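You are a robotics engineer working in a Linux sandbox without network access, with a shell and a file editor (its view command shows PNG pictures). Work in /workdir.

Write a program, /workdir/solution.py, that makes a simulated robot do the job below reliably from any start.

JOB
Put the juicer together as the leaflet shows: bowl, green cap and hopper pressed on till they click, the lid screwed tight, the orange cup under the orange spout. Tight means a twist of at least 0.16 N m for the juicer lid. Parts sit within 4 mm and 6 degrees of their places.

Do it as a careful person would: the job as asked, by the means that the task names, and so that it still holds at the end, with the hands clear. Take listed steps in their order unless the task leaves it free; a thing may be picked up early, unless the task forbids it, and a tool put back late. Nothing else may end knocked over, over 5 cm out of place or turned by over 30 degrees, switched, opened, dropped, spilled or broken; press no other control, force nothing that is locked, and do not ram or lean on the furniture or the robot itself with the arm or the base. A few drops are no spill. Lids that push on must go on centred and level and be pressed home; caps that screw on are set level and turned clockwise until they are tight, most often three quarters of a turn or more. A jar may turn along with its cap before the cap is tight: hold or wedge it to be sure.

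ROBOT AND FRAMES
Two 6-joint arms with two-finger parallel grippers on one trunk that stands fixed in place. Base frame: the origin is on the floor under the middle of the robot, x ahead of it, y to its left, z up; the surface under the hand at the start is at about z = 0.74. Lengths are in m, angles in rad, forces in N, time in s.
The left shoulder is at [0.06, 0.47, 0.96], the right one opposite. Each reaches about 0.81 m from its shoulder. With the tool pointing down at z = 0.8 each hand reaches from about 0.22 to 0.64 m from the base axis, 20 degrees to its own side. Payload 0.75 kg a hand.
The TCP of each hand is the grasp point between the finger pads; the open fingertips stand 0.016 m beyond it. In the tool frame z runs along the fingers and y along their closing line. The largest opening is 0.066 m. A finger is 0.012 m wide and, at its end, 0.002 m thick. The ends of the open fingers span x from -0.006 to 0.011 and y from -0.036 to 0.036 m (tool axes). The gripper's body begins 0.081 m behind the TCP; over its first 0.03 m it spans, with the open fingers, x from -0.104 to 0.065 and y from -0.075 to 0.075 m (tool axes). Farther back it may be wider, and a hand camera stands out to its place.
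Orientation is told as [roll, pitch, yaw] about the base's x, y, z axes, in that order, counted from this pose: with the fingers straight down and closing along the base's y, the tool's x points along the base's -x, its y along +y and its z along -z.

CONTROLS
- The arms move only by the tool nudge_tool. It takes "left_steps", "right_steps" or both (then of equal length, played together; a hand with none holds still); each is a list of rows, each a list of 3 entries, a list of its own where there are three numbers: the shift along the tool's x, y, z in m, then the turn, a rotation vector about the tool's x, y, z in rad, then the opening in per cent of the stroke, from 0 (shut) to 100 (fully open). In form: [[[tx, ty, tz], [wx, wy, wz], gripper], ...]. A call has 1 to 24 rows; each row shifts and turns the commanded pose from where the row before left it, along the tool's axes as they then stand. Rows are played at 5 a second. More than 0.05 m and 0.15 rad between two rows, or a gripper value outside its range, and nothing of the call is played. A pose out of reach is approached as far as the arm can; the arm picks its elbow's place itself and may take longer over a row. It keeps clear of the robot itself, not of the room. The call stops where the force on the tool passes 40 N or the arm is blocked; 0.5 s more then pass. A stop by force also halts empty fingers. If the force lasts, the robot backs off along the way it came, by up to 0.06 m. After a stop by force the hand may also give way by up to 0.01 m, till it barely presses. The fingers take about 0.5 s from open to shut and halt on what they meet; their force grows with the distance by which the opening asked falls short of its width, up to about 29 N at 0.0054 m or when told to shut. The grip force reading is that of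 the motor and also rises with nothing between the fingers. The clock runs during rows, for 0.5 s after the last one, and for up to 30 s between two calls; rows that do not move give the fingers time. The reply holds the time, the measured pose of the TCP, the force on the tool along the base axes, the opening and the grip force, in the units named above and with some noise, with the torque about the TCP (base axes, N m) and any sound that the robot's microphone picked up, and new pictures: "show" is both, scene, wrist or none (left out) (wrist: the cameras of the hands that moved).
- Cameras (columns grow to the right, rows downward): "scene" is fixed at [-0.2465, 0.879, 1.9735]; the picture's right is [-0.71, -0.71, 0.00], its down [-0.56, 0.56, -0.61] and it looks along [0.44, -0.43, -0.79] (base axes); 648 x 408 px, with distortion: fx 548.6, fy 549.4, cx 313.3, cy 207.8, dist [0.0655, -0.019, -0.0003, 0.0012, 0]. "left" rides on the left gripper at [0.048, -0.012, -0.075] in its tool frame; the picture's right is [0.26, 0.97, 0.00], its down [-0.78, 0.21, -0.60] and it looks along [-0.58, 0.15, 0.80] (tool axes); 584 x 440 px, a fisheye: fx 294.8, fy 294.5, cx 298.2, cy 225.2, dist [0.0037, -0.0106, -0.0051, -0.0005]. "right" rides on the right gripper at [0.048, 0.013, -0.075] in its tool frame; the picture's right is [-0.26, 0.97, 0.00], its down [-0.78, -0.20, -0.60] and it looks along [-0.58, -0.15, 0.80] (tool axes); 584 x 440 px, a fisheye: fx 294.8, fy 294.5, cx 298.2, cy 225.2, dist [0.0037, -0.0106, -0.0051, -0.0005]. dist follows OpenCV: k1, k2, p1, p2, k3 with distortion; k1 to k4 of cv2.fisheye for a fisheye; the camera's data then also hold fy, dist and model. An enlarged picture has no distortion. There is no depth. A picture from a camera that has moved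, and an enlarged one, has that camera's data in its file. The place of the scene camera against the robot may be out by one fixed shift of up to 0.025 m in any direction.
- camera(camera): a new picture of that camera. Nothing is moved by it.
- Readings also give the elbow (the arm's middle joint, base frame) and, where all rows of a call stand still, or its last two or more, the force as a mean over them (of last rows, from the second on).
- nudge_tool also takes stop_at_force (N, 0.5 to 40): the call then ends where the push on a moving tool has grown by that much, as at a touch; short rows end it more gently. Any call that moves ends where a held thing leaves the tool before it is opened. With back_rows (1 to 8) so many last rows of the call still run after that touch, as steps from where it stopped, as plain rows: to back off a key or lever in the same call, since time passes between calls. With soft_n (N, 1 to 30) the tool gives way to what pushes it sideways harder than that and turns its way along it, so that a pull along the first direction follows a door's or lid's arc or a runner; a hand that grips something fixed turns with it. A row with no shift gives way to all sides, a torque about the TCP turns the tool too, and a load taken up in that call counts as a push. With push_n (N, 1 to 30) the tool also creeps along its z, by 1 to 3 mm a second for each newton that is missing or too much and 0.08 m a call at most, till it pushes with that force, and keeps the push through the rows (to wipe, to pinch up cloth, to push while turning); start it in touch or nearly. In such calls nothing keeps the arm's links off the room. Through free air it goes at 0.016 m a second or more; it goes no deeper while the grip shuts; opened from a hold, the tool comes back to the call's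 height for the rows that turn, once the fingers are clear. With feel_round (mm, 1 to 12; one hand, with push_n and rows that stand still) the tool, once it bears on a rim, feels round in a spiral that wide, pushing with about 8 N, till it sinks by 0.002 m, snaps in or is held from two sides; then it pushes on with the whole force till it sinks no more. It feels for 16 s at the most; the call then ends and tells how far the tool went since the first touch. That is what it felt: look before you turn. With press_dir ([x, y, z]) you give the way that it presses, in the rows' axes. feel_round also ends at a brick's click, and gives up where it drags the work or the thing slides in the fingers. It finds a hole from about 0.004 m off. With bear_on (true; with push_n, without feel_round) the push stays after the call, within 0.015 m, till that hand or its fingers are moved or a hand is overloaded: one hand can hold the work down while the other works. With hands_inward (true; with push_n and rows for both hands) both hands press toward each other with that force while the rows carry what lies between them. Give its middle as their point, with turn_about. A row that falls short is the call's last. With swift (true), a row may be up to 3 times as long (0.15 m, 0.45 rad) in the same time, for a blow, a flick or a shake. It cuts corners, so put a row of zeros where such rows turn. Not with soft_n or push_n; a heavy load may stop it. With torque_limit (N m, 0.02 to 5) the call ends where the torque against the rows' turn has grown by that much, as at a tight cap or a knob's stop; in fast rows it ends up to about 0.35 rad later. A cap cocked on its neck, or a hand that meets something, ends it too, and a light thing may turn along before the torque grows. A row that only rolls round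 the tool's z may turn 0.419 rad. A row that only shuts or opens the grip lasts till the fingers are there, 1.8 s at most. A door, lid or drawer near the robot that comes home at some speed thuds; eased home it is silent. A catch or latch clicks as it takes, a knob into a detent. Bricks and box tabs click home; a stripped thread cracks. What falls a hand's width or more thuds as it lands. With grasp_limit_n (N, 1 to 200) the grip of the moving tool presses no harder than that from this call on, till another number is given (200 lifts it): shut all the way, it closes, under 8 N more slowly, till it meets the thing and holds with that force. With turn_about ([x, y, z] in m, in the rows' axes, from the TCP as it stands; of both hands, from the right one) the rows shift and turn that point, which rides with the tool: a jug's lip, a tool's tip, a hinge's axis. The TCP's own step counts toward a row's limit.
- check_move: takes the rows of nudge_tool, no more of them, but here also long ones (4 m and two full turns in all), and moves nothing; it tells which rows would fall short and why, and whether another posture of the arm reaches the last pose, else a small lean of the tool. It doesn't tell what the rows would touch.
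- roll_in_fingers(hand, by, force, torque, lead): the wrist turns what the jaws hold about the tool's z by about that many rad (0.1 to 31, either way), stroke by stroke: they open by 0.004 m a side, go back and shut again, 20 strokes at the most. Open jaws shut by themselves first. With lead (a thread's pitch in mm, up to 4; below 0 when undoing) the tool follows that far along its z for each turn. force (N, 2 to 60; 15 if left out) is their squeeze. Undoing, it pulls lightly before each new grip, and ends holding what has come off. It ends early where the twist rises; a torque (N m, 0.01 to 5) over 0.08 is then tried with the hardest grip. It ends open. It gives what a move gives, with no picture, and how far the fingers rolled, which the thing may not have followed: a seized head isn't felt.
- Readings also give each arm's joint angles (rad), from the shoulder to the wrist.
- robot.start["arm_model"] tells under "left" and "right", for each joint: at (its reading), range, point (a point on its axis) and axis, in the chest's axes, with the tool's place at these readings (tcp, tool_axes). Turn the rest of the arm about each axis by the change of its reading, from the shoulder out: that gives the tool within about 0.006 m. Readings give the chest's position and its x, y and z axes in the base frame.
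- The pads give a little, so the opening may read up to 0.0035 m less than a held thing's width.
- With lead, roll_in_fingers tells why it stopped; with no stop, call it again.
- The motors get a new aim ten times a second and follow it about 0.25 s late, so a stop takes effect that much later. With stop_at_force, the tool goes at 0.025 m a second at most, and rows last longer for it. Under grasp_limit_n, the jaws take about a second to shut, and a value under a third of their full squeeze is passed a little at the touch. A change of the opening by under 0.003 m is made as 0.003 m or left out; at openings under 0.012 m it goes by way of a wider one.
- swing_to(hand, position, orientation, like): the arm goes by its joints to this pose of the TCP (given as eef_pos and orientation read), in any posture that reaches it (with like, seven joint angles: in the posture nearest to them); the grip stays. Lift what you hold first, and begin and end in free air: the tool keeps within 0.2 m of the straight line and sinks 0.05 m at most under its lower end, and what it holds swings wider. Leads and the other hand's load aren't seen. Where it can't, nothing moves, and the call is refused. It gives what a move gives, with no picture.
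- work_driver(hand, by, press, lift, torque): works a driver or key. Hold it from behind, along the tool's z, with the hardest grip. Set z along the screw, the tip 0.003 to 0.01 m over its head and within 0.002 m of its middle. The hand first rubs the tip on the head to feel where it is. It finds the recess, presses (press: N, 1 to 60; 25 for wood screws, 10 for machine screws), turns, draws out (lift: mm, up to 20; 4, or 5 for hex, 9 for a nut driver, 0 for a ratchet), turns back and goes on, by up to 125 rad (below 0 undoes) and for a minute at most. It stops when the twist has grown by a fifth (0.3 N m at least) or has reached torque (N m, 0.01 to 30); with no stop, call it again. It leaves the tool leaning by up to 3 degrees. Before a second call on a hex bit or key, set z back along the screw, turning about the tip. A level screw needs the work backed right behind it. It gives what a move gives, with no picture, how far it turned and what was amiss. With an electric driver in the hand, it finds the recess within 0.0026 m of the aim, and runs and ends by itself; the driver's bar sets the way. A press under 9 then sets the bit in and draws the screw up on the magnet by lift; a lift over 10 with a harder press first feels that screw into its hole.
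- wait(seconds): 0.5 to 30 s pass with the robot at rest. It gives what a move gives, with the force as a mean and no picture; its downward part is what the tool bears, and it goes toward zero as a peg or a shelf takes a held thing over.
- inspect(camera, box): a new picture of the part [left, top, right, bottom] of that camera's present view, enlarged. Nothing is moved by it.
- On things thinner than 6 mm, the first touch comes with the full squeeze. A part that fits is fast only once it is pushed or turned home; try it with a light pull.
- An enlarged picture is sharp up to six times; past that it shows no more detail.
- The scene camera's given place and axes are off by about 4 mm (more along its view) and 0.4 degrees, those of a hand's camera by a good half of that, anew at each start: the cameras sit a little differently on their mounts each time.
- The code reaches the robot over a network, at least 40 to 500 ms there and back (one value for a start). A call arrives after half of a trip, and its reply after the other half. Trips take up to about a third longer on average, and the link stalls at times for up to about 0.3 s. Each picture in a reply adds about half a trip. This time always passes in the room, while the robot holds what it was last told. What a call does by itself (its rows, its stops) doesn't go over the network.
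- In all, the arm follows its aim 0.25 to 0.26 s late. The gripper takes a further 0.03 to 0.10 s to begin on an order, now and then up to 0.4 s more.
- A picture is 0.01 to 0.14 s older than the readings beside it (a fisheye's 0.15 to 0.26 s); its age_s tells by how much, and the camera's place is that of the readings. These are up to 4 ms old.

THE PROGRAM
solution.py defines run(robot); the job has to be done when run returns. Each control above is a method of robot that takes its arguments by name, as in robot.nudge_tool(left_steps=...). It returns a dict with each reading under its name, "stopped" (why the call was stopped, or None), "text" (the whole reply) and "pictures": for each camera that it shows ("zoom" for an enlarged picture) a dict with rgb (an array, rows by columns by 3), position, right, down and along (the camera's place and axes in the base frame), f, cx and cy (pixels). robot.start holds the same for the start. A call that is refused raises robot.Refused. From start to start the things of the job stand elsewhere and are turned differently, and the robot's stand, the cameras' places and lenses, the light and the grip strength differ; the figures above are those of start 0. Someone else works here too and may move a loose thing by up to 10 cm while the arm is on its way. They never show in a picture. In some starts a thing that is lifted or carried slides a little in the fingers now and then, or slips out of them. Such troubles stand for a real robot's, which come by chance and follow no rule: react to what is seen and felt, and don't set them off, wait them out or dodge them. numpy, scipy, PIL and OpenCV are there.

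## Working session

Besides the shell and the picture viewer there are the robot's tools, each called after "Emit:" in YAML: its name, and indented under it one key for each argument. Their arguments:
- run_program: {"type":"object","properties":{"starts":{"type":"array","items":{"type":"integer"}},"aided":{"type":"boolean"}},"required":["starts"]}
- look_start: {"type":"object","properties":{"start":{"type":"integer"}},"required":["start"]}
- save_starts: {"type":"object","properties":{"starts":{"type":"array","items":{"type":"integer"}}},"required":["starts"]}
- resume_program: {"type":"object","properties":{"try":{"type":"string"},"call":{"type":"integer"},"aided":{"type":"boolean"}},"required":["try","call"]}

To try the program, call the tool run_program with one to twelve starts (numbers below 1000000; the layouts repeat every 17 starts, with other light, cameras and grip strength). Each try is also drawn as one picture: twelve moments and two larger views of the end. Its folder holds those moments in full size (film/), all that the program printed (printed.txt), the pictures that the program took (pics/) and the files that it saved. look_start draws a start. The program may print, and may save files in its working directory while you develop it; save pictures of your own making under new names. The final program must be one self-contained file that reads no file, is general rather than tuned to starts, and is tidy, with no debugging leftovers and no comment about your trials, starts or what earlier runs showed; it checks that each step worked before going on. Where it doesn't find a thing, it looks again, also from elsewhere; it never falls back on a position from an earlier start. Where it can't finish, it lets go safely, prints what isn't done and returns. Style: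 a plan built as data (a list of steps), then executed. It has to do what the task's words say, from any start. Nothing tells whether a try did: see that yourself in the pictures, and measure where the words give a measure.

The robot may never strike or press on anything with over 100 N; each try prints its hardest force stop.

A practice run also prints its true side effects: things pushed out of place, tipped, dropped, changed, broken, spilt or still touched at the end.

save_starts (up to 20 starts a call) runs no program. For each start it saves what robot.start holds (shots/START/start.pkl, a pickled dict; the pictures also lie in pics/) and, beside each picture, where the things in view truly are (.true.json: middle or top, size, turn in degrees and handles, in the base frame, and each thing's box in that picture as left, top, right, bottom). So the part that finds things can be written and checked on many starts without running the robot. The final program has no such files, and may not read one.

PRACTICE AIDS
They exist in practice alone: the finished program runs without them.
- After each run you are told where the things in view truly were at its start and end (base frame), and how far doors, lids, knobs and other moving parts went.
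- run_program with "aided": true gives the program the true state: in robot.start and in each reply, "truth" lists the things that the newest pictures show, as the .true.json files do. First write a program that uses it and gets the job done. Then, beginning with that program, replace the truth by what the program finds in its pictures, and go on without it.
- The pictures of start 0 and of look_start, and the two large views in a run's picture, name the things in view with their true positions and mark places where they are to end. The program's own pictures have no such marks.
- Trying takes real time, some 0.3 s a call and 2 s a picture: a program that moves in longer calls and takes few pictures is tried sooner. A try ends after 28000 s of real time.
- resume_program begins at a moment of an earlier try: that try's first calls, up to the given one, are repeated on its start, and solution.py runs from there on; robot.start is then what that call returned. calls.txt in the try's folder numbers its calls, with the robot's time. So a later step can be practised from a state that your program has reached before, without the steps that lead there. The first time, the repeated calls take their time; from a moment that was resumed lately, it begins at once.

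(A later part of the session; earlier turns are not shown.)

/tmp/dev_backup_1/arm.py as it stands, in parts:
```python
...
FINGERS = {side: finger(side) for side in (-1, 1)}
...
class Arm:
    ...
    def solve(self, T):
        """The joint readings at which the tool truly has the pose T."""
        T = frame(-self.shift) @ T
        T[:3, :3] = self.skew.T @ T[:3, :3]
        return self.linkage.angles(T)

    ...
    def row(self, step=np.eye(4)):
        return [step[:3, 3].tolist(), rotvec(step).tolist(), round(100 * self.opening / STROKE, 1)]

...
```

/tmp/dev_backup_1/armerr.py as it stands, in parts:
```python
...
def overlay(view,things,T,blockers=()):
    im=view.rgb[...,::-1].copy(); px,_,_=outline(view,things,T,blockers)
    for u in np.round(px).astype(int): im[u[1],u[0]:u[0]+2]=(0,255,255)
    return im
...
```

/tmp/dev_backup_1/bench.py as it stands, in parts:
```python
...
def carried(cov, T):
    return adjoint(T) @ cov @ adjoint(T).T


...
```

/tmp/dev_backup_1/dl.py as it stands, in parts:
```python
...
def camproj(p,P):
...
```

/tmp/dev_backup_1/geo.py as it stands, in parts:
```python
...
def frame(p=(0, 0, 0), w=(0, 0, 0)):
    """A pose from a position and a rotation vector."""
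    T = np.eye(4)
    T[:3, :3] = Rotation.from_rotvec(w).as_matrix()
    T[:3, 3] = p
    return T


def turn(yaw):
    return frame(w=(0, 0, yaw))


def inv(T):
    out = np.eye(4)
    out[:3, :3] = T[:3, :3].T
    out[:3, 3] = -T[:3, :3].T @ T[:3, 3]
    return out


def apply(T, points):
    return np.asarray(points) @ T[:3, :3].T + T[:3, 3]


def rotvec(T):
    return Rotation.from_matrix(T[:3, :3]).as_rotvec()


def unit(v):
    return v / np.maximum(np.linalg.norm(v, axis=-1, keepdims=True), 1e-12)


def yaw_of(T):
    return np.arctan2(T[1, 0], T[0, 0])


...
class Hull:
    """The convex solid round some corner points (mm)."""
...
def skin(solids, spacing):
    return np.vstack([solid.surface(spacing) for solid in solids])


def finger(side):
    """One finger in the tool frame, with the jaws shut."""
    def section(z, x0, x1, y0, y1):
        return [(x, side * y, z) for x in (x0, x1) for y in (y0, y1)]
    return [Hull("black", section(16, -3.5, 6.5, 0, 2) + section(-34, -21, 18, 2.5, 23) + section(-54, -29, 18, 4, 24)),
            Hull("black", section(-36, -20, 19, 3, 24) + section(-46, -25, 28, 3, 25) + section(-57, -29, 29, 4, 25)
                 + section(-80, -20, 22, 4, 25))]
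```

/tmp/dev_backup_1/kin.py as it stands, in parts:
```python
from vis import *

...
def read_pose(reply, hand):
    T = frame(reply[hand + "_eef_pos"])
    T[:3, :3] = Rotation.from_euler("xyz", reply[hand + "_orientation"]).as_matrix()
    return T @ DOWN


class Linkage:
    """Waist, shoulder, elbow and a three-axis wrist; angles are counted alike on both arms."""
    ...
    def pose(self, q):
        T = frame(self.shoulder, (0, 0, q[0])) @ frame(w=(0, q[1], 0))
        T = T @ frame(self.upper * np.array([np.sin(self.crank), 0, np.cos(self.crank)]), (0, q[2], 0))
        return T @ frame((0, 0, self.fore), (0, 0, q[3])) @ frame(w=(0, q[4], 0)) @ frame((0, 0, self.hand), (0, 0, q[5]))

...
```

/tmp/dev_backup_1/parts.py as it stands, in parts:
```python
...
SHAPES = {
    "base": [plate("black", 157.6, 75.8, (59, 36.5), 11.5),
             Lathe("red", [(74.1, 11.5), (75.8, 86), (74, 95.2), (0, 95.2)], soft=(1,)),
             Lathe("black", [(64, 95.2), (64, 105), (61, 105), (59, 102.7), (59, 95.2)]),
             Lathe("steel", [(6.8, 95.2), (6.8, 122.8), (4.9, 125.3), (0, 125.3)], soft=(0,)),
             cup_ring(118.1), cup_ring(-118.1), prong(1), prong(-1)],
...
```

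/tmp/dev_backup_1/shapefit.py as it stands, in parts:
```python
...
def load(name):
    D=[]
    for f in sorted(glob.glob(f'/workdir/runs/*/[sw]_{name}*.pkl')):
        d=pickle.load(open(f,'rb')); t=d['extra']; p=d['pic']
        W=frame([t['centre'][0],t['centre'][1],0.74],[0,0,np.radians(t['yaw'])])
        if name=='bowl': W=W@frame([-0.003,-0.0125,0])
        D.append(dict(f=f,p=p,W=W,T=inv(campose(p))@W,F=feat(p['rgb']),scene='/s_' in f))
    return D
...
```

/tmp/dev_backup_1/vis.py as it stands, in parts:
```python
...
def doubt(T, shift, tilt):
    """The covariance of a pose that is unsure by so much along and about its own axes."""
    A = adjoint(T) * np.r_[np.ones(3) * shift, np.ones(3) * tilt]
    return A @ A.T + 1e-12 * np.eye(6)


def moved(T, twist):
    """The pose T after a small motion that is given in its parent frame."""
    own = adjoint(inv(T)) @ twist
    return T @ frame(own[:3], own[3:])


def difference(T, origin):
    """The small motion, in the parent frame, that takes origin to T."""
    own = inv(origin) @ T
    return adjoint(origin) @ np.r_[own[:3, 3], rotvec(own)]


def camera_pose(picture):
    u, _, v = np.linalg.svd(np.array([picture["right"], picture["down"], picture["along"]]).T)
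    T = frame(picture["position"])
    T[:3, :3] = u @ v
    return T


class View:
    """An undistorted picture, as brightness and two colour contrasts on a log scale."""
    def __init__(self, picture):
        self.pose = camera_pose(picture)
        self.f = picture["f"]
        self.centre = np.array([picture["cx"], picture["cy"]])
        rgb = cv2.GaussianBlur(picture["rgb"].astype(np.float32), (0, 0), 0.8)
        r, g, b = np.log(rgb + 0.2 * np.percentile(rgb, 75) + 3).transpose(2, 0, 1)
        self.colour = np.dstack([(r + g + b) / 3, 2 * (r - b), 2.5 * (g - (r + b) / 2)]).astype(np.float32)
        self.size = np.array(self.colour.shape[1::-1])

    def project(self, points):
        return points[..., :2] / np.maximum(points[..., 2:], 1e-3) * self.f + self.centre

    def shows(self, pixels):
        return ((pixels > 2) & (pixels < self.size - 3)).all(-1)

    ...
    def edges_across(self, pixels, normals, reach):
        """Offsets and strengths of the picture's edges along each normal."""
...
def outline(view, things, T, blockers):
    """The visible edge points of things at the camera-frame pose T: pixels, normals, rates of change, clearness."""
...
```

```bash
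cd /workdir/dev; cat > find.py <<'EOF'
from vis import *


# ------------------------------------------------------------ finding by colour

# Brightness and two colour contrasts of each paint against the table's wood, and how much they vary.
PAINTS = {
    "wood": ((0.1, 0, 0), (0.25, 0.07, 0.025)),
    "black": ((-0.85, -0.15, -0.03), (0.35, 0.2, 0.045)),
    "brown": ((-0.46, 0.32, 0), (0.3, 0.17, 0.05)),
    "glass": ((-0.04, -0.24, -0.01), (0.2, 0.09, 0.025)),
    "green": ((-0.28, 0.03, 0.48), (0.35, 0.22, 0.16)),
    "grey": ((-0.05, -0.43, -0.05), (0.28, 0.12, 0.025)),
    "mesh": ((-0.4, -0.3, -0.03), (0.27, 0.17, 0.035)),
    "orange": ((-0.4, 1.0, 0.12), (0.35, 0.32, 0.11)),
    "red": ((-0.45, 0.5, -0.35), (0.3, 0.3, 0.11)),
    "white": ((0.48, -0.38, -0.04), (0.25, 0.11, 0.025)),
}
WORK_AREA = np.array([(0.16, -0.52), (0.88, 1.0)])


def table_grid(low, high, step):
    x, y = np.meshgrid(np.arange(low[0], high[0], step), np.arange(low[1], high[1], step))
    return np.c_[x.ravel(), y.ravel(), np.full(x.size, TABLE_Z)]


def paint_maps(view, camera):
    """For each paint, how much each pixel looks like it; the maps have a blank border."""
    rgb = cv2.GaussianBlur(view.rgb.astype(np.float32), (0, 0), 0.7)
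    pixels = view.project(apply(inv(camera), table_grid((0.26, -0.35), (0.66, 0.85), 0.01)))
    table = rgb[tuple(pixels[view.shows(pixels)].astype(int).T[::-1])]
    table = table[table[:, 0] > 1.25 * table[:, 2]]
    wood = np.median(table if len(table) else rgb.reshape(-1, 3), axis=0) + 1
    r, g, b = np.log(rgb / wood + 0.15).transpose(2, 0, 1)
    colour = np.dstack([(r + g + b) / 3, r - b, g - (r + b) / 2])
    like = {paint: (1 + (((colour - mean) / spread) ** 2).sum(2) / 5) ** -4.0 for paint, (mean, spread) in PAINTS.items()}
    return {paint: np.pad(m / (m + like["wood"] + 0.03), 1).astype(np.float32) for paint, m in like.items()}


def colour_template(solids, pose, eye, count=26):
    """Points spread over the solids as seen from the eye, by paint, and points just outside their outline."""
    points = apply(pose, skin(solids, 0.02))
    middle = (points.max(0) + points.min(0)) / 2
    across = np.linalg.svd((middle - eye)[None])[2][1:]
    reach = np.abs((points - middle) @ across.T).max(0) * 1.3 + 0.006
    grid = np.stack(np.meshgrid(*np.linspace(-reach, reach, count).T), -1).reshape(-1, 2)
    rays = middle + grid @ across - eye
    depths = np.array([solid.hit(apply(inv(pose), eye), rays @ pose[:3, :3]) for solid in solids])
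    inside = np.isfinite(depths.min(0))
    paints = np.array([solid.paint for solid in solids])[depths.argmin(0)]
    points = eye + rays * np.where(inside, depths.min(0), 1)[:, None]
    rim = cv2.dilate(inside.reshape(count, count).astype(np.uint8), np.ones((5, 5), np.uint8)).ravel() > inside
    return {paint: points[inside & (paints == paint)] for paint in set(paints[inside]) & set(PAINTS)}, points[rim]


def colour_scores(view, camera, maps, solids, pose, places):
    """How well the colours suit the solids, turned as at pose, at each of some places near it."""
    def pixels(points):
        return view.project(apply(inv(camera), points))

    def share(paint, points):
        at = (pixels(points[::1 + len(points) // 60]) + shifts[:, None] + 1.5).astype(int)
        return maps[paint][at[..., 1].clip(0, view.size[1] + 1), at[..., 0].clip(0, view.size[0] + 1)].mean(1)
    shifts = pixels(places) - pixels(pose[:3, 3])
    inside, rim = colour_template(solids, pose, camera[:3, 3])
    weights = {paint: np.sqrt(len(points)) for paint, points in inside.items()}
    total = sum(weights[paint] * share(paint, points) * (1 - share(paint, rim)) for paint, points in inside.items())
    return total / sum(weights.values())


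def likely_places(view, camera, maps, solids, stances, step):
    """Poses on the table, in any of the stances, that suit the colours: the best first, each with its score."""
    found = []
    for corner in table_grid(*WORK_AREA, 0.19):
        places = table_grid(corner[:2], np.minimum(corner[:2] + 0.19, WORK_AREA[1]), step)
        places = places[view.shows(view.project(apply(inv(camera), places)))]
        for stance in stances if len(places) else []:
            scores = colour_scores(view, camera, maps, solids, frame(places.mean(0)) @ stance, places + stance[:3, 3])
            found += [(scores[k], frame(places[k]) @ stance) for k in np.argsort(-scores)[:30:3]]
    return sorted(found, key=lambda item: -item[0])
EOF
python3 - <<'EOF'
import re
s=open('/workdir/dev/vis.py').read()
s=s.replace('''        rgb = cv2.GaussianBlur(picture["rgb"].astype(np.float32), (0, 0), 0.8)''','''        self.rgb = picture["rgb"]
        rgb = cv2.GaussianBlur(self.rgb.astype(np.float32), (0, 0), 0.8)''')
open('/workdir/dev/vis.py','w').write(s)
s=open('/workdir/dev/kin.py').read()
open('/workdir/dev/kin.py','w').write(s.replace('from vis import *','from find import *'))
EOF
cat > t_find.py <<'EOF'
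import pickle, time, sys, dbg, vis
from bench import *
S=pickle.load(open('/workdir/v/scenes.pkl','rb'))
np.set_printoptions(precision=2)
for s in S:
    if s['score']<0.65 and s['start']!=24 or (s['k']==1 and s['start'] not in (23,24,26)) or (s['k']==0 and s['start'] in (23,24,26)): continue
    v=View(s['pic']); cam=v.pose; t=time.time(); maps=paint_maps(v,cam); row=[]
    for n,T in s['poses'].items():
        if n=='leaflet': continue
        keyed=n in('base','bowl')
        c=likely_places(v,cam,maps,SHAPES[n],[turn(a) for a in np.arange(24)*np.pi/12] if keyed else [np.eye(4)],0.012 if keyed else 0.004 if n=='cap' else 0.007)
        d=np.array([np.linalg.norm((P-T)[:2,3]) for _,P in c]); sc=np.array([x for x,_ in c])
        row.append(f"{n[:4]} {sc[d<0.035].max(initial=0):.2f}/{sc[d>0.05].max():.2f}")
    print(s['start'],' '.join(row),round(time.time()-t,1))
EOF
OMP_NUM_THREADS=1 python3 t_find.py
```

```text
17 base 0.73/0.57 juic 0.63/0.41 pulp 0.48/0.63 wipe 0.74/0.38 stra 0.51/0.62 auge 0.53/0.41 push 0.51/0.63 bowl 0.67/0.52 cap 0.00/0.48 lid 0.65/0.55 hopp 0.56/0.64 6.9
18 base 0.64/0.49 juic 0.58/0.43 pulp 0.53/0.57 wipe 0.70/0.38 stra 0.66/0.55 auge 0.47/0.42 push 0.70/0.43 bowl 0.66/0.56 cap 0.48/0.26 lid 0.80/0.54 hopp 0.67/0.36 6.9
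19 base 0.69/0.46 juic 0.60/0.37 pulp 0.56/0.55 wipe 0.59/0.36 stra 0.61/0.50 auge 0.49/0.48 push 0.65/0.48 bowl 0.68/0.58 cap 0.54/0.26 lid 0.81/0.57 hopp 0.67/0.41 5.5
22 base 0.68/0.54 juic 0.72/0.40 pulp 0.52/0.60 wipe 0.74/0.39 stra 0.60/0.56 auge 0.60/0.46 push 0.70/0.54 bowl 0.70/0.57 cap 0.48/0.25 lid 0.77/0.55 hopp 0.65/0.47 6.6
23 base 0.73/0.52 juic 0.71/0.36 pulp 0.72/0.59 wipe 0.71/0.42 stra 0.64/0.59 auge 0.67/0.35 push 0.77/0.46 bowl 0.65/0.57 cap 0.60/0.27 lid 0.73/0.58 hopp 0.72/0.40 6.4
24 base 0.66/0.50 juic 0.69/0.40 pulp 0.77/0.58 wipe 0.71/0.44 stra 0.73/0.57 auge 0.69/0.38 push 0.73/0.47 bowl 0.70/0.55 cap 0.33/0.21 lid 0.73/0.61 hopp 0.29/0.43 6.3
25 base 0.74/0.52 juic 0.54/0.35 pulp 0.46/0.59 wipe 0.32/0.42 stra 0.75/0.53 auge 0.53/0.49 push 0.74/0.48 bowl 0.48/0.56 cap 0.50/0.28 lid 0.78/0.57 hopp 0.71/0.36 6.7
26 base 0.69/0.50 juic 0.63/0.37 pulp 0.42/0.57 wipe 0.68/0.40 stra 0.79/0.53 auge 0.55/0.48 push 0.73/0.48 bowl 0.67/0.56 cap 0.56/0.27 lid 0.74/0.59 hopp 0.71/0.36 7.6
27 base 0.74/0.52 juic 0.53/0.35 pulp 0.61/0.55 wipe 0.64/0.40 stra 0.75/0.51 auge 0.50/0.36 push 0.77/0.59 bowl 0.67/0.59 cap 0.50/0.25 lid 0.73/0.66 hopp 0.56/0.43 7.4
28 base 0.73/0.45 juic 0.64/0.31 pulp 0.72/0.55 wipe 0.70/0.35 stra 0.63/0.57 auge 0.61/0.45 push 0.72/0.46 bowl 0.59/0.57 cap 0.66/0.26 lid 0.77/0.51 hopp 0.59/0.39 7.4
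29 base 0.66/0.51 juic 0.70/0.40 pulp 0.60/0.53 wipe 0.58/0.38 stra 0.59/0.60 auge 0.47/0.49 push 0.00/0.60 bowl 0.63/0.50 cap 0.46/0.23 lid 0.73/0.54 hopp 0.62/0.38 6.8
```

```bash
cd /workdir/dev; cat > t_find2.py <<'EOF'
import pickle, time, sys, dbg, vis
from bench import *
S=pickle.load(open('/workdir/v/scenes.pkl','rb'))
np.set_printoptions(precision=2)
for s in S:
    if s['score']<0.65 and s['start']!=24 or (s['k']==1 and s['start'] not in (23,24,26)) or (s['k']==0 and s['start'] in (23,24,26)): continue
    p=dict(s['pic']); v=View(p); cam=v.pose; t=time.time(); maps=paint_maps(v,cam); row=[]
    p['rgb']=cv2.resize(p['rgb'],None,fx=2,fy=2,interpolation=cv2.INTER_CUBIC); p['f']*=2; p['cx']=p['cx']*2+.5; p['cy']=p['cy']*2+.5; z=View(p); eye=inv(cam)
    for n,T in s['poses'].items():
        if n=='leaflet': continue
        keyed=n in('base','bowl')
        c=likely_places(v,cam,maps,SHAPES[n],[turn(a) for a in np.arange(24)*np.pi/12] if keyed else [np.eye(4)],0.012 if keyed else 0.004 if n=='cap' else 0.007)
        picked=[]
        for sc,P in c:
            if len(picked)<5 and all(np.linalg.norm((P-Q)[:3,3])>0.025 or abs(yaw_of(inv(P)@Q))>0.5 for _,Q in picked): picked.append((sc,P))
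        good=[];bad=[]
        for k,(sc,P) in enumerate(picked):
            cov=carried(doubt(P,(0.008,0.008,0.008),(0.005,0.005,0.13*keyed)),eye)
            f=vis.fit(z,[(SHAPES[n],np.eye(4))],eye@P,cov); W=cam@f.pose
            ok=np.linalg.norm((W-T)[:2,3])<0.035 and (not keyed or abs(yaw_of(inv(W)@T))<0.2)
            (good if ok else bad).append((f.score*sc,f.score,k))
        g=max(good,default=(0,0,9)); b=max(bad,default=(0,0,9))
        row.append(f"{n[:4]} {g[1]*100:.0f}#{g[2]}/{b[1]*100:.0f}"+('!' if b[0]>g[0] else ''))
    print(s['start'],' '.join(row),round(time.time()-t,1))
EOF
OMP_NUM_THREADS=1 python3 t_find2.py
```

```text
17 base 53#1/50 juic 54#1/60! pulp 0#9/72! wipe 63#0/31 stra 0#9/65! auge 73#0/65 push 55#1/52! bowl 48#0/27 cap 0#9/69! lid 46#0/19 hopp 0#9/67! 10.0
18 base 52#0/48 juic 47#0/25 pulp 54#2/43 wipe 55#0/25 stra 63#0/39 auge 69#0/39 push 68#0/44 bowl 45#0/29 cap 64#0/48 lid 47#0/25 hopp 55#0/37 9.3
19 base 62#0/57 juic 63#0/61 pulp 57#0/53 wipe 72#0/34 stra 80#0/35 auge 71#0/41 push 78#0/30 bowl 58#0/31 cap 79#0/51 lid 55#0/29 hopp 69#0/40 9.1
22 base 52#0/51 juic 48#1/60! pulp 0#9/68! wipe 65#0/21 stra 65#0/30 auge 70#0/23 push 55#0/58 bowl 47#0/25 cap 74#0/25 lid 46#0/22 hopp 57#0/58 11.1
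23 base 55#1/53! juic 63#0/47 pulp 69#0/42 wipe 68#0/27 stra 78#0/30 auge 76#0/28 push 59#0/25 bowl 52#0/38 cap 75#0/46 lid 58#0/25 hopp 75#0/29 12.5
24 base 43#0/43 juic 62#0/30 pulp 61#0/32 wipe 54#0/35 stra 62#0/28 auge 53#0/29 push 55#0/24 bowl 42#0/31 cap 51#0/50 lid 50#0/18 hopp 0#9/35! 12.5
25 base 63#0/54 juic 61#0/46 pulp 47#4/47! wipe 0#9/73! stra 78#0/40 auge 71#0/54 push 67#0/51 bowl 55#0/45 cap 80#0/51 lid 58#0/57 hopp 60#0/45 11.0
26 base 57#0/53 juic 50#0/38 pulp 0#9/40! wipe 72#0/50 stra 71#0/33 auge 64#0/41 push 62#0/26 bowl 49#0/33 cap 72#0/42 lid 59#0/29 hopp 62#0/35 9.5
27 base 62#0/55 juic 48#0/37 pulp 51#0/46 wipe 66#0/53 stra 76#0/37 auge 69#0/26 push 68#0/21 bowl 47#0/38 cap 73#0/53 lid 62#0/24 hopp 67#0/34 9.4
28 base 60#0/54 juic 60#0/19 pulp 72#0/49 wipe 74#0/35 stra 79#0/36 auge 75#0/38 push 66#0/40 bowl 62#0/32 cap 68#0/48 lid 62#0/28 hopp 68#0/28 9.7
29 base 56#0/51 juic 64#0/40 pulp 0#9/69! wipe 67#0/28 stra 73#1/41 auge 0#9/52! push 0#9/65! bowl 54#0/32 cap 68#0/71 lid 55#0/28 hopp 59#0/41 9.1
```

```bash
cd /workdir/dev; ls ../runs/012_start3/o | grep jpg | tr '\n' ' '; cat > t_f.py <<'EOF'
import pickle, glob, dbg, vis
from bench import *
fs=sorted(glob.glob('/workdir/runs/012_start3/o/*cap.pkl'))
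ims=[]
for f in [fs[1],fs[2],fs[-1],sorted(glob.glob('/workdir/runs/012_start3/o/*auger.pkl'))[1]]:
    d=pickle.load(open(f,'rb')); v=View(d['pic'])
    B=[(FINGERS[n] if n in(1,-1) else SHAPES[n],T) for n,T in d['blockers'] if n in (1,-1)]
    im=dbg.overlay(v,B,np.eye(4),col=(255,0,255)); im=dbg.overlay(v,[(SHAPES[n],T) for n,T in d['things']],d['fit'][0],B,im)
    im=(255*(im/255.)**0.7).astype(np.uint8)
    c=np.zeros((440,584,3),np.uint8); c[:im.shape[0],:im.shape[1]]=im[:440,:584]; ims.append(c); print(f,im.shape,v.f)
cv2.imwrite('/workdir/v/f.jpg',np.vstack([np.hstack(ims[:2]),np.hstack(ims[2:])]),[1,90])
EOF
OMP_NUM_THREADS=1 python3 t_f.py
```

```text
081_base.jpg 083_base.jpg 090_base.jpg 092_cap.jpg 094_cap.jpg 102_cap.jpg 104_base.jpg 105_cap.jpg 108_cap.jpg 109_base.jpg 115_base.jpg 117_base.jpg 126_base.jpg 128_wiper.jpg 131_wiper.jpg 138_wiper.jpg 140_base.jpg 141_wiper.jpg 144_wiper.jpg 145_base.jpg 153_base.jpg 155_strainer.jpg 157_strainer.jpg 165_strainer.jpg 167_base.jpg 168_strainer.jpg 172_strainer.jpg 173_base.jpg 179_base.jpg 181_auger.jpg 185_auger.jpg 191_auger.jpg 193_base.jpg 194_auger.jpg 197_auger.jpg 198_base.jpg 206_base.jpg 208_lid.jpg 210_lid.jpg 218_lid.jpg 220_base.jpg 221_lid.jpg 224_lid.jpg 225_base.jpg /workdir/runs/012_start3/o/094_cap.pkl (584, 584, 3) 1422.3
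/workdir/runs/012_start3/o/102_cap.pkl (584, 584, 3) 2088.1
/workdir/runs/012_start3/o/108_cap.pkl (584, 584, 3) 2088.1
/workdir/runs/012_start3/o/185_auger.pkl (584, 584, 3) 1056.7
```

View /workdir/v/f.jpg

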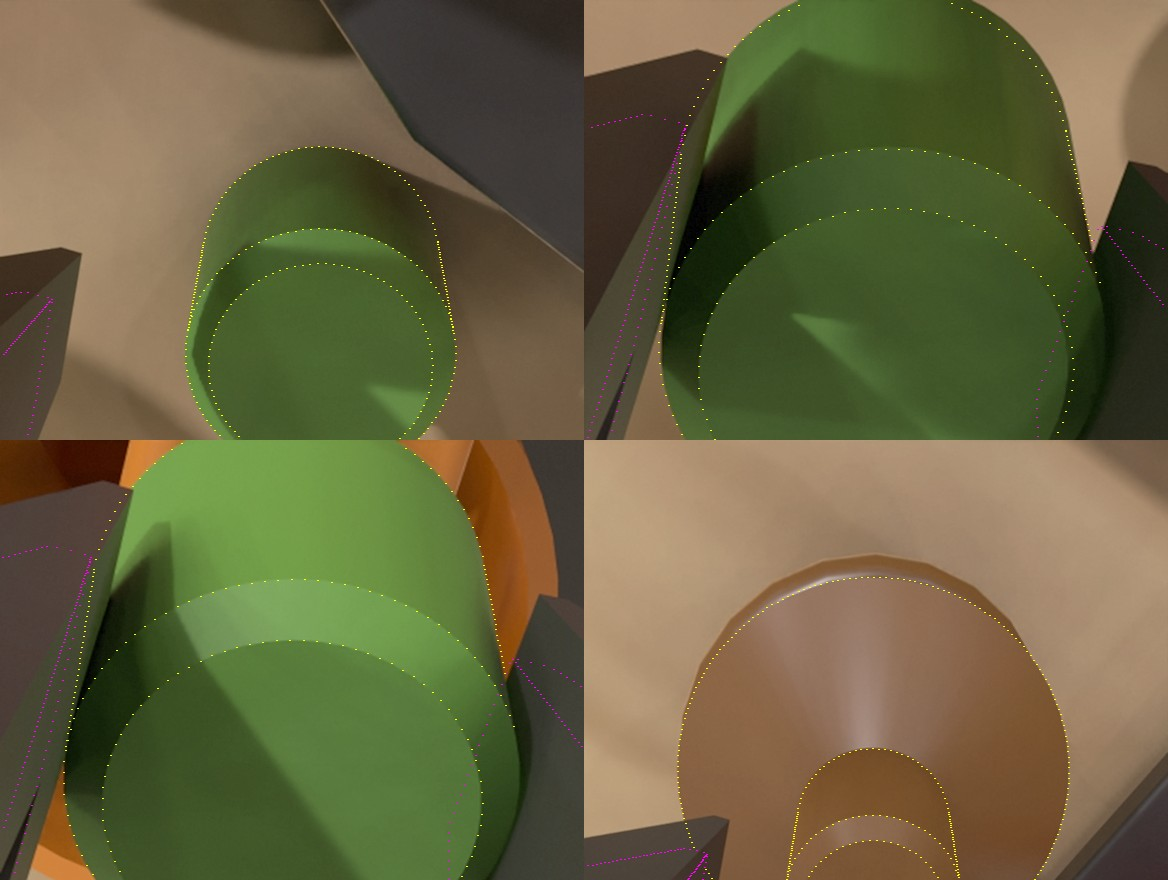

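```bash
cd /workdir/dev; cat > fing.py <<'EOF'
import pickle, glob, dbg, vis, dl
from bench import *
def flat(pic,f=420,W=760,H=420,tilt=0.22):
    C=camera_pose(pic)@frame(w=(-tilt,0,0))
    u,v=np.meshgrid(np.arange(W),np.arange(H)); rays=np.c_[(u.ravel()-W/2)/f,(v.ravel()-H/2)/f,np.ones(W*H)]
    uv=dl.camproj(pic,apply(C,rays)).reshape(H,W,2).astype(np.float32)
    return dict(rgb=cv2.remap(pic['rgb'],uv,None,cv2.INTER_CUBIC),position=C[:3,3],right=C[:3,0],down=C[:3,1],along=C[:3,2],f=f,cx=W/2,cy=H/2)
def starts():
    for k in range(17): yield k,pickle.load(open(f'/workdir/shots/{k}/start.pkl','rb'))
    for k in (17,18,19,22,23,24,25,26,27,28,29): yield k,pickle.load(open(f'/workdir/runs/008_start{k}/survey.pkl','rb'))['start']
if __name__=='__main__':
    ims=[]
    for k,st in starts():
        if k in (3,5):
            for h in('left','right'):
                v=View(flat(st['pictures'][h])); T=inv(v.pose)@read_pose(st,h)
                B=[(s,frame((0,side*0.033,0))) for side,s in FINGERS.items()]
                v.rgb=(255*(v.rgb/255.)**0.5).astype(np.uint8)
                ims.append(dbg.overlay(v,B,T,col=(255,0,255))); print(st[h+'_gripper_width'],inv(read_pose(st,h))@camera_pose(st['pictures'][h])*1000 if 0 else (inv(read_pose(st,h))@camera_pose(st['pictures'][h]))[:3,3]*1000)
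    cv2.imwrite('/workdir/v/f.jpg',np.vstack([np.hstack(ims[:2]),np.hstack(ims[2:])]),[1,90])
EOF
OMP_NUM_THREADS=1 python3 fing.py
```

```text
0.0659 [ 48.9 -13.3 -75.1]
0.0659 [ 48.3  13.1 -75.5]
0.0661 [ 47.2 -11.8 -75.2]
0.0661 [ 46.9  12.5 -75.8]
```

View /workdir/v/f.jpg

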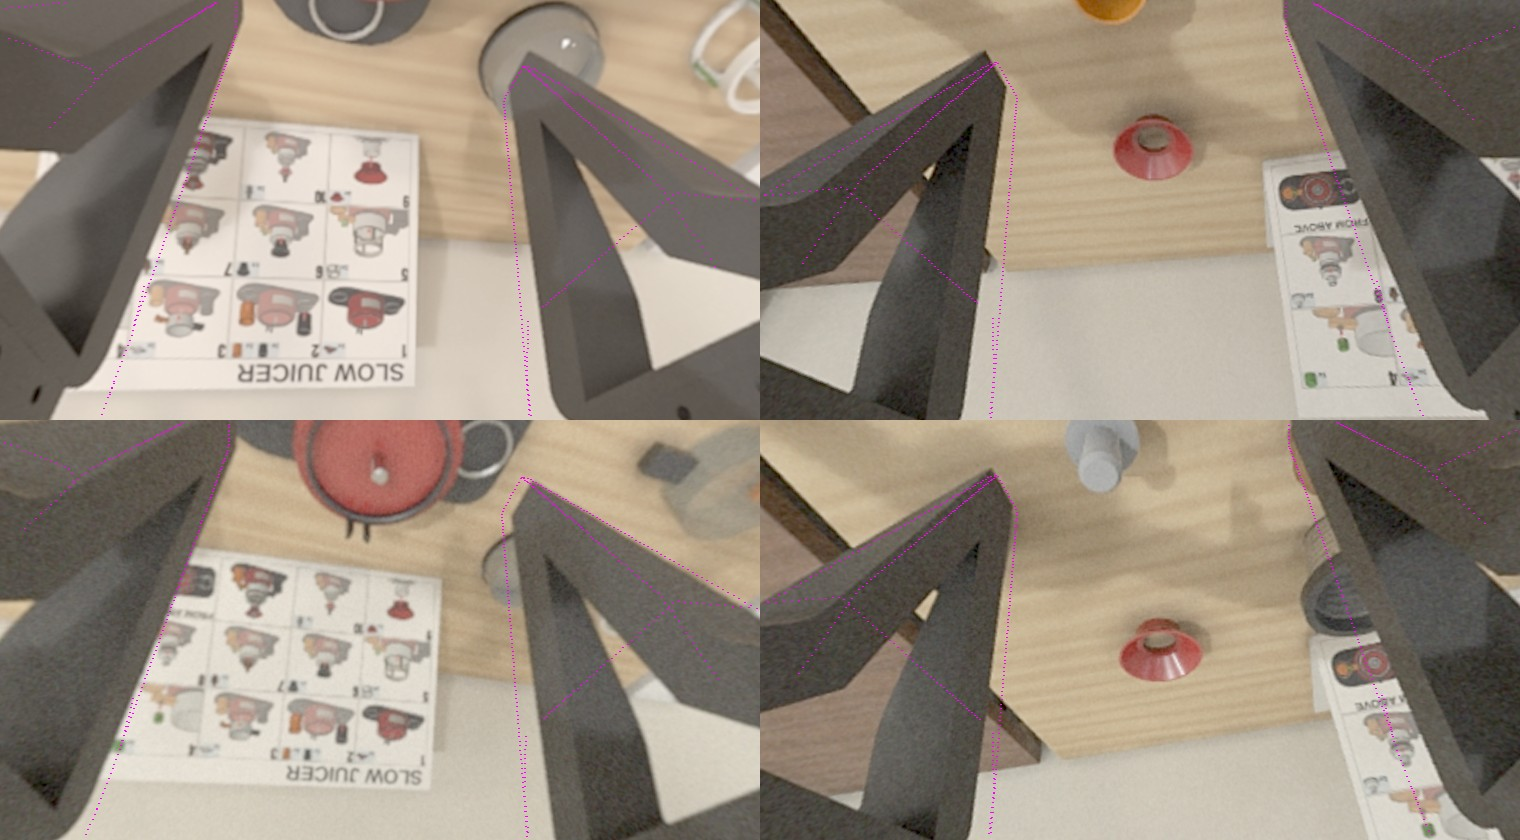

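```bash
cd /workdir/dev; cat > fing2.py <<'EOF'
from fing import *
names='x0 x1 zt t X0 Y0 X1 Y1 y0'.split()
p=np.array([-3.5,6.5,16,2,-16,1.8,14.8,17,0.0]); p0=p.copy(); sig=np.array([2,2,1,0.7,5,2,5,5,0.5])
def lines(p,w):
    x0,x1,zt,t,X0,Y0,X1,Y1,y0=p; P=[];D=[]
    for side in(1,-1):
        for a,b,n in(((x0,y0,zt),(X0,Y0,-20),40),((x0,y0,zt),(x1,y0,zt),12),((x1,y0+t,zt),(X1,Y1,-20),30)):
            a,b=[(np.array(c)*MM+(0,w/2,0))*(1,side,1) for c in(a,b)]
            s=np.linspace(0.08,0.92,n)[:,None]; P.append(a+(b-a)*s); D.append(np.tile(unit(b-a),(n,1)))
    return np.vstack(P),np.vstack(D)
obs=[]
for k,st in starts():
    for h in('left','right'):
        v=View(flat(st['pictures'][h],f=400,W=800,H=520,tilt=0.1)); T=inv(v.pose)@read_pose(st,h); w=0.066
        B=[(s[:1],frame((0,side*0.033,0))) for side,s in FINGERS.items()]
        f=vis.fit(v,B,T,doubt(np.eye(4),0.0025,0.004))
        obs.append(dict(v=v,T0=T,T=f.pose,w=w,h=h,k=k))
firm=np.diag([1/0.0022**2]*3+[1/0.004**2]*3)
for it,width in enumerate([6,5,4,3,2.5,2,1.5,1.5,1.2,1.2,1,1]):
    H=np.diag(1/sig**2); g=-(p-p0)/sig**2; keep=[]
    for o in obs:
        v=o['v']; P,D=lines(p,o['w']); C=apply(o['T'],P); px=v.project(C); n=unit(v.project(C+1e-4*D@o['T'][:3,:3].T)-px)[:,::-1]*(1,-1)
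        J=np.array([((v.project(apply(moved(o['T'],e*1e-5),P))-px)*n).sum(1)/1e-5 for e in np.eye(6)]).T
        K=np.array([((v.project(apply(o['T'],lines(p+e*1e-2,o['w'])[0]))-px)*n).sum(1)/1e-2 for e in np.eye(len(p))]).T
        off,s=v.edges_across(px,n,int(3*width)+1); pull=s*np.exp(-0.5*(off/width)**2); tot=pull.sum(1)+1e-9; W=tot/(tot+0.25)*v.shows(px)*0.3; r=(pull*off).sum(1)/tot
        A=J.T@(J*W[:,None])+firm; b=J.T@(W*r)-firm@difference(o['T'],o['T0']); X=J.T@(K*W[:,None])
        H+=K.T@(K*W[:,None])-X.T@np.linalg.solve(A,X); g+=K.T@(W*r)-X.T@np.linalg.solve(A,b); keep.append((A,b,X)); o['score']=pull.max(1).mean(); o['rms']=np.sqrt(np.average(r**2,weights=W+1e-9))
    d=np.linalg.solve(H,g); p+=d
    for o,(A,b,X) in zip(obs,keep): o['T']=moved(o['T'],np.linalg.solve(A,b-X@d))
np.set_printoptions(precision=2)
print(dict(zip(names,p.round(2))),np.sqrt(np.diag(np.linalg.inv(H))))
for h in('left','right'):
    e=np.array([np.r_[(inv(o['T0'])@o['T'])[:3,3]*1000,np.degrees(rotvec(inv(o['T0'])@o['T']))] for o in obs if o['h']==h]); print(h,e.mean(0),e.std(0))
print(np.array([o['score'] for o in obs])); print(np.median([o['rms'] for o in obs]))
print([( o['h'],(inv(o['T0'])@o['T'])[:3,3]*1000) for o in obs if o['k']==3])
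EOF
OMP_NUM_THREADS=1 python3 fing2.py
```

```text
{'x0': np.float64(-1.04), 'x1': np.float64(8.38), 'zt': np.float64(15.15), 't': np.float64(2.58), 'X0': np.float64(-13.24), 'Y0': np.float64(3.04), 'X1': np.float64(15.63), 'Y1': np.float64(16.97), 'y0': np.float64(-0.16)} [0.47 0.43 0.72 0.37 0.69 0.33 0.37 0.75 0.26]
left [-0.01  0.11  0.34  0.01  0.01  0.01] [1.84 1.53 1.8  0.09 0.07 0.13]
right [ 0.21 -0.2  -0.5   0.04 -0.01 -0.04] [2.54 1.57 2.16 0.11 0.07 0.18]
[0.96 0.9  0.9  0.93 0.83 0.88 0.95 0.89 0.84 0.92 0.92 0.89 0.83 0.95 0.83 0.87 0.9  0.89 0.96 0.92 0.86 0.91 0.95 0.59 0.87 0.93 0.87 0.92 0.82 0.93 0.82 0.9  0.85 0.91 0.8  0.89 0.94 0.93 0.88
 0.85 0.85 0.81 0.85 0.93 0.78 0.9  0.83 0.94 0.86 0.87 0.85 0.87 0.86 0.85 0.88 0.89]
0.4124218480991027
[('left', array([0.32, 0.85, 3.3 ])), ('right', array([ 1.88, -0.44, -0.5 ]))]
```

```bash
cd /workdir/dev; python3 - <<'EOF'
s=open('geo.py').read()
i=s.index('    return [Hull("black", section(16')
s=s[:i]+'''    tip, neck = section(15.2, -1, 8.4, 0, 2.5), section(-20, -13.2, 15.6, 3, 17)
    return [Hull("black", tip + neck),
            Hull("black", neck + section(-34, -19, 19, 4, 23) + section(-46, -25, 28, 4, 25)
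                 + section(-57, -29, 29, 4, 25) + section(-80, -20, 22, 4, 25))]
'''
open('geo.py','w').write(s)
EOF
cat > t_leaf.py <<'EOF'
import pickle, dbg, vis
from bench import *
from scipy.optimize import minimize
S=[s for s in pickle.load(open('/workdir/v/scenes.pkl','rb')) if 'leaflet' in s['poses'] and s['k']==1]
V=[View(s['pic']) for s in S]
def shape(p): w,y0,z0,y1,z1=p; return [Hull("white",[(x,y+d,z) for x in(-w,w) for y,z in((y0,z0),(y1,z1)) for d in(0,2)])]
def cost(p,width):
    t=0
    for s,v in zip(S,V):
        px,n,_,_=outline(v,[(shape(p),s['poses']['leaflet'])],inv(s['cam']),[]); o,st=v.edges_across(px,n,int(3*width)+1); t+=(st*np.exp(-0.5*(o/width)**2)).max(1).mean()
    return -t/3
p=np.array([210,-97,0,37,265.])
for w in(4,2,1):
    r=minimize(cost,p,args=(w,),method='Nelder-Mead',options=dict(initial_simplex=np.vstack([p,p+np.eye(5)*4*w]),xatol=0.5,fatol=0.003)); p=r.x; print(p,r.fun)
EOF
OMP_NUM_THREADS=1 python3 t_leaf.py; python3 - <<'EOF'
import sys; sys.path.insert(0,'/workdir/dev')
import pickle,numpy as np
from kin import *
st=pickle.load(open('/workdir/shots/3/start.pkl','rb')); L=Linkage(st,'left'); print(L.__dict__)
EOF
```

```text
[209.7 -96.8   3.8  54.  263.4] -0.979092119510773
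[209.8 -96.9   3.8  54.1 263.7] -0.967303728763501
[209.9 -97.1   4.1  54.4 263.7] -0.9331526419031846
{'shoulder': array([0.0601, 0.4699, 0.9601]), 'upper': np.float64(0.30583675384099934), 'fore': np.float64(0.3000044499669964), 'hand': np.float64(0.19970766134527737), 'crank': np.float64(0.19579336156284347), 'limits': array([[-3.05433,  3.05433],
       [-1.81514,  1.22173],
       [ 0.03491,  3.10669],
       [-3.05433,  3.05433],
       [-1.8326 ,  2.19911],
       [-3.05433,  3.05433]])}
```

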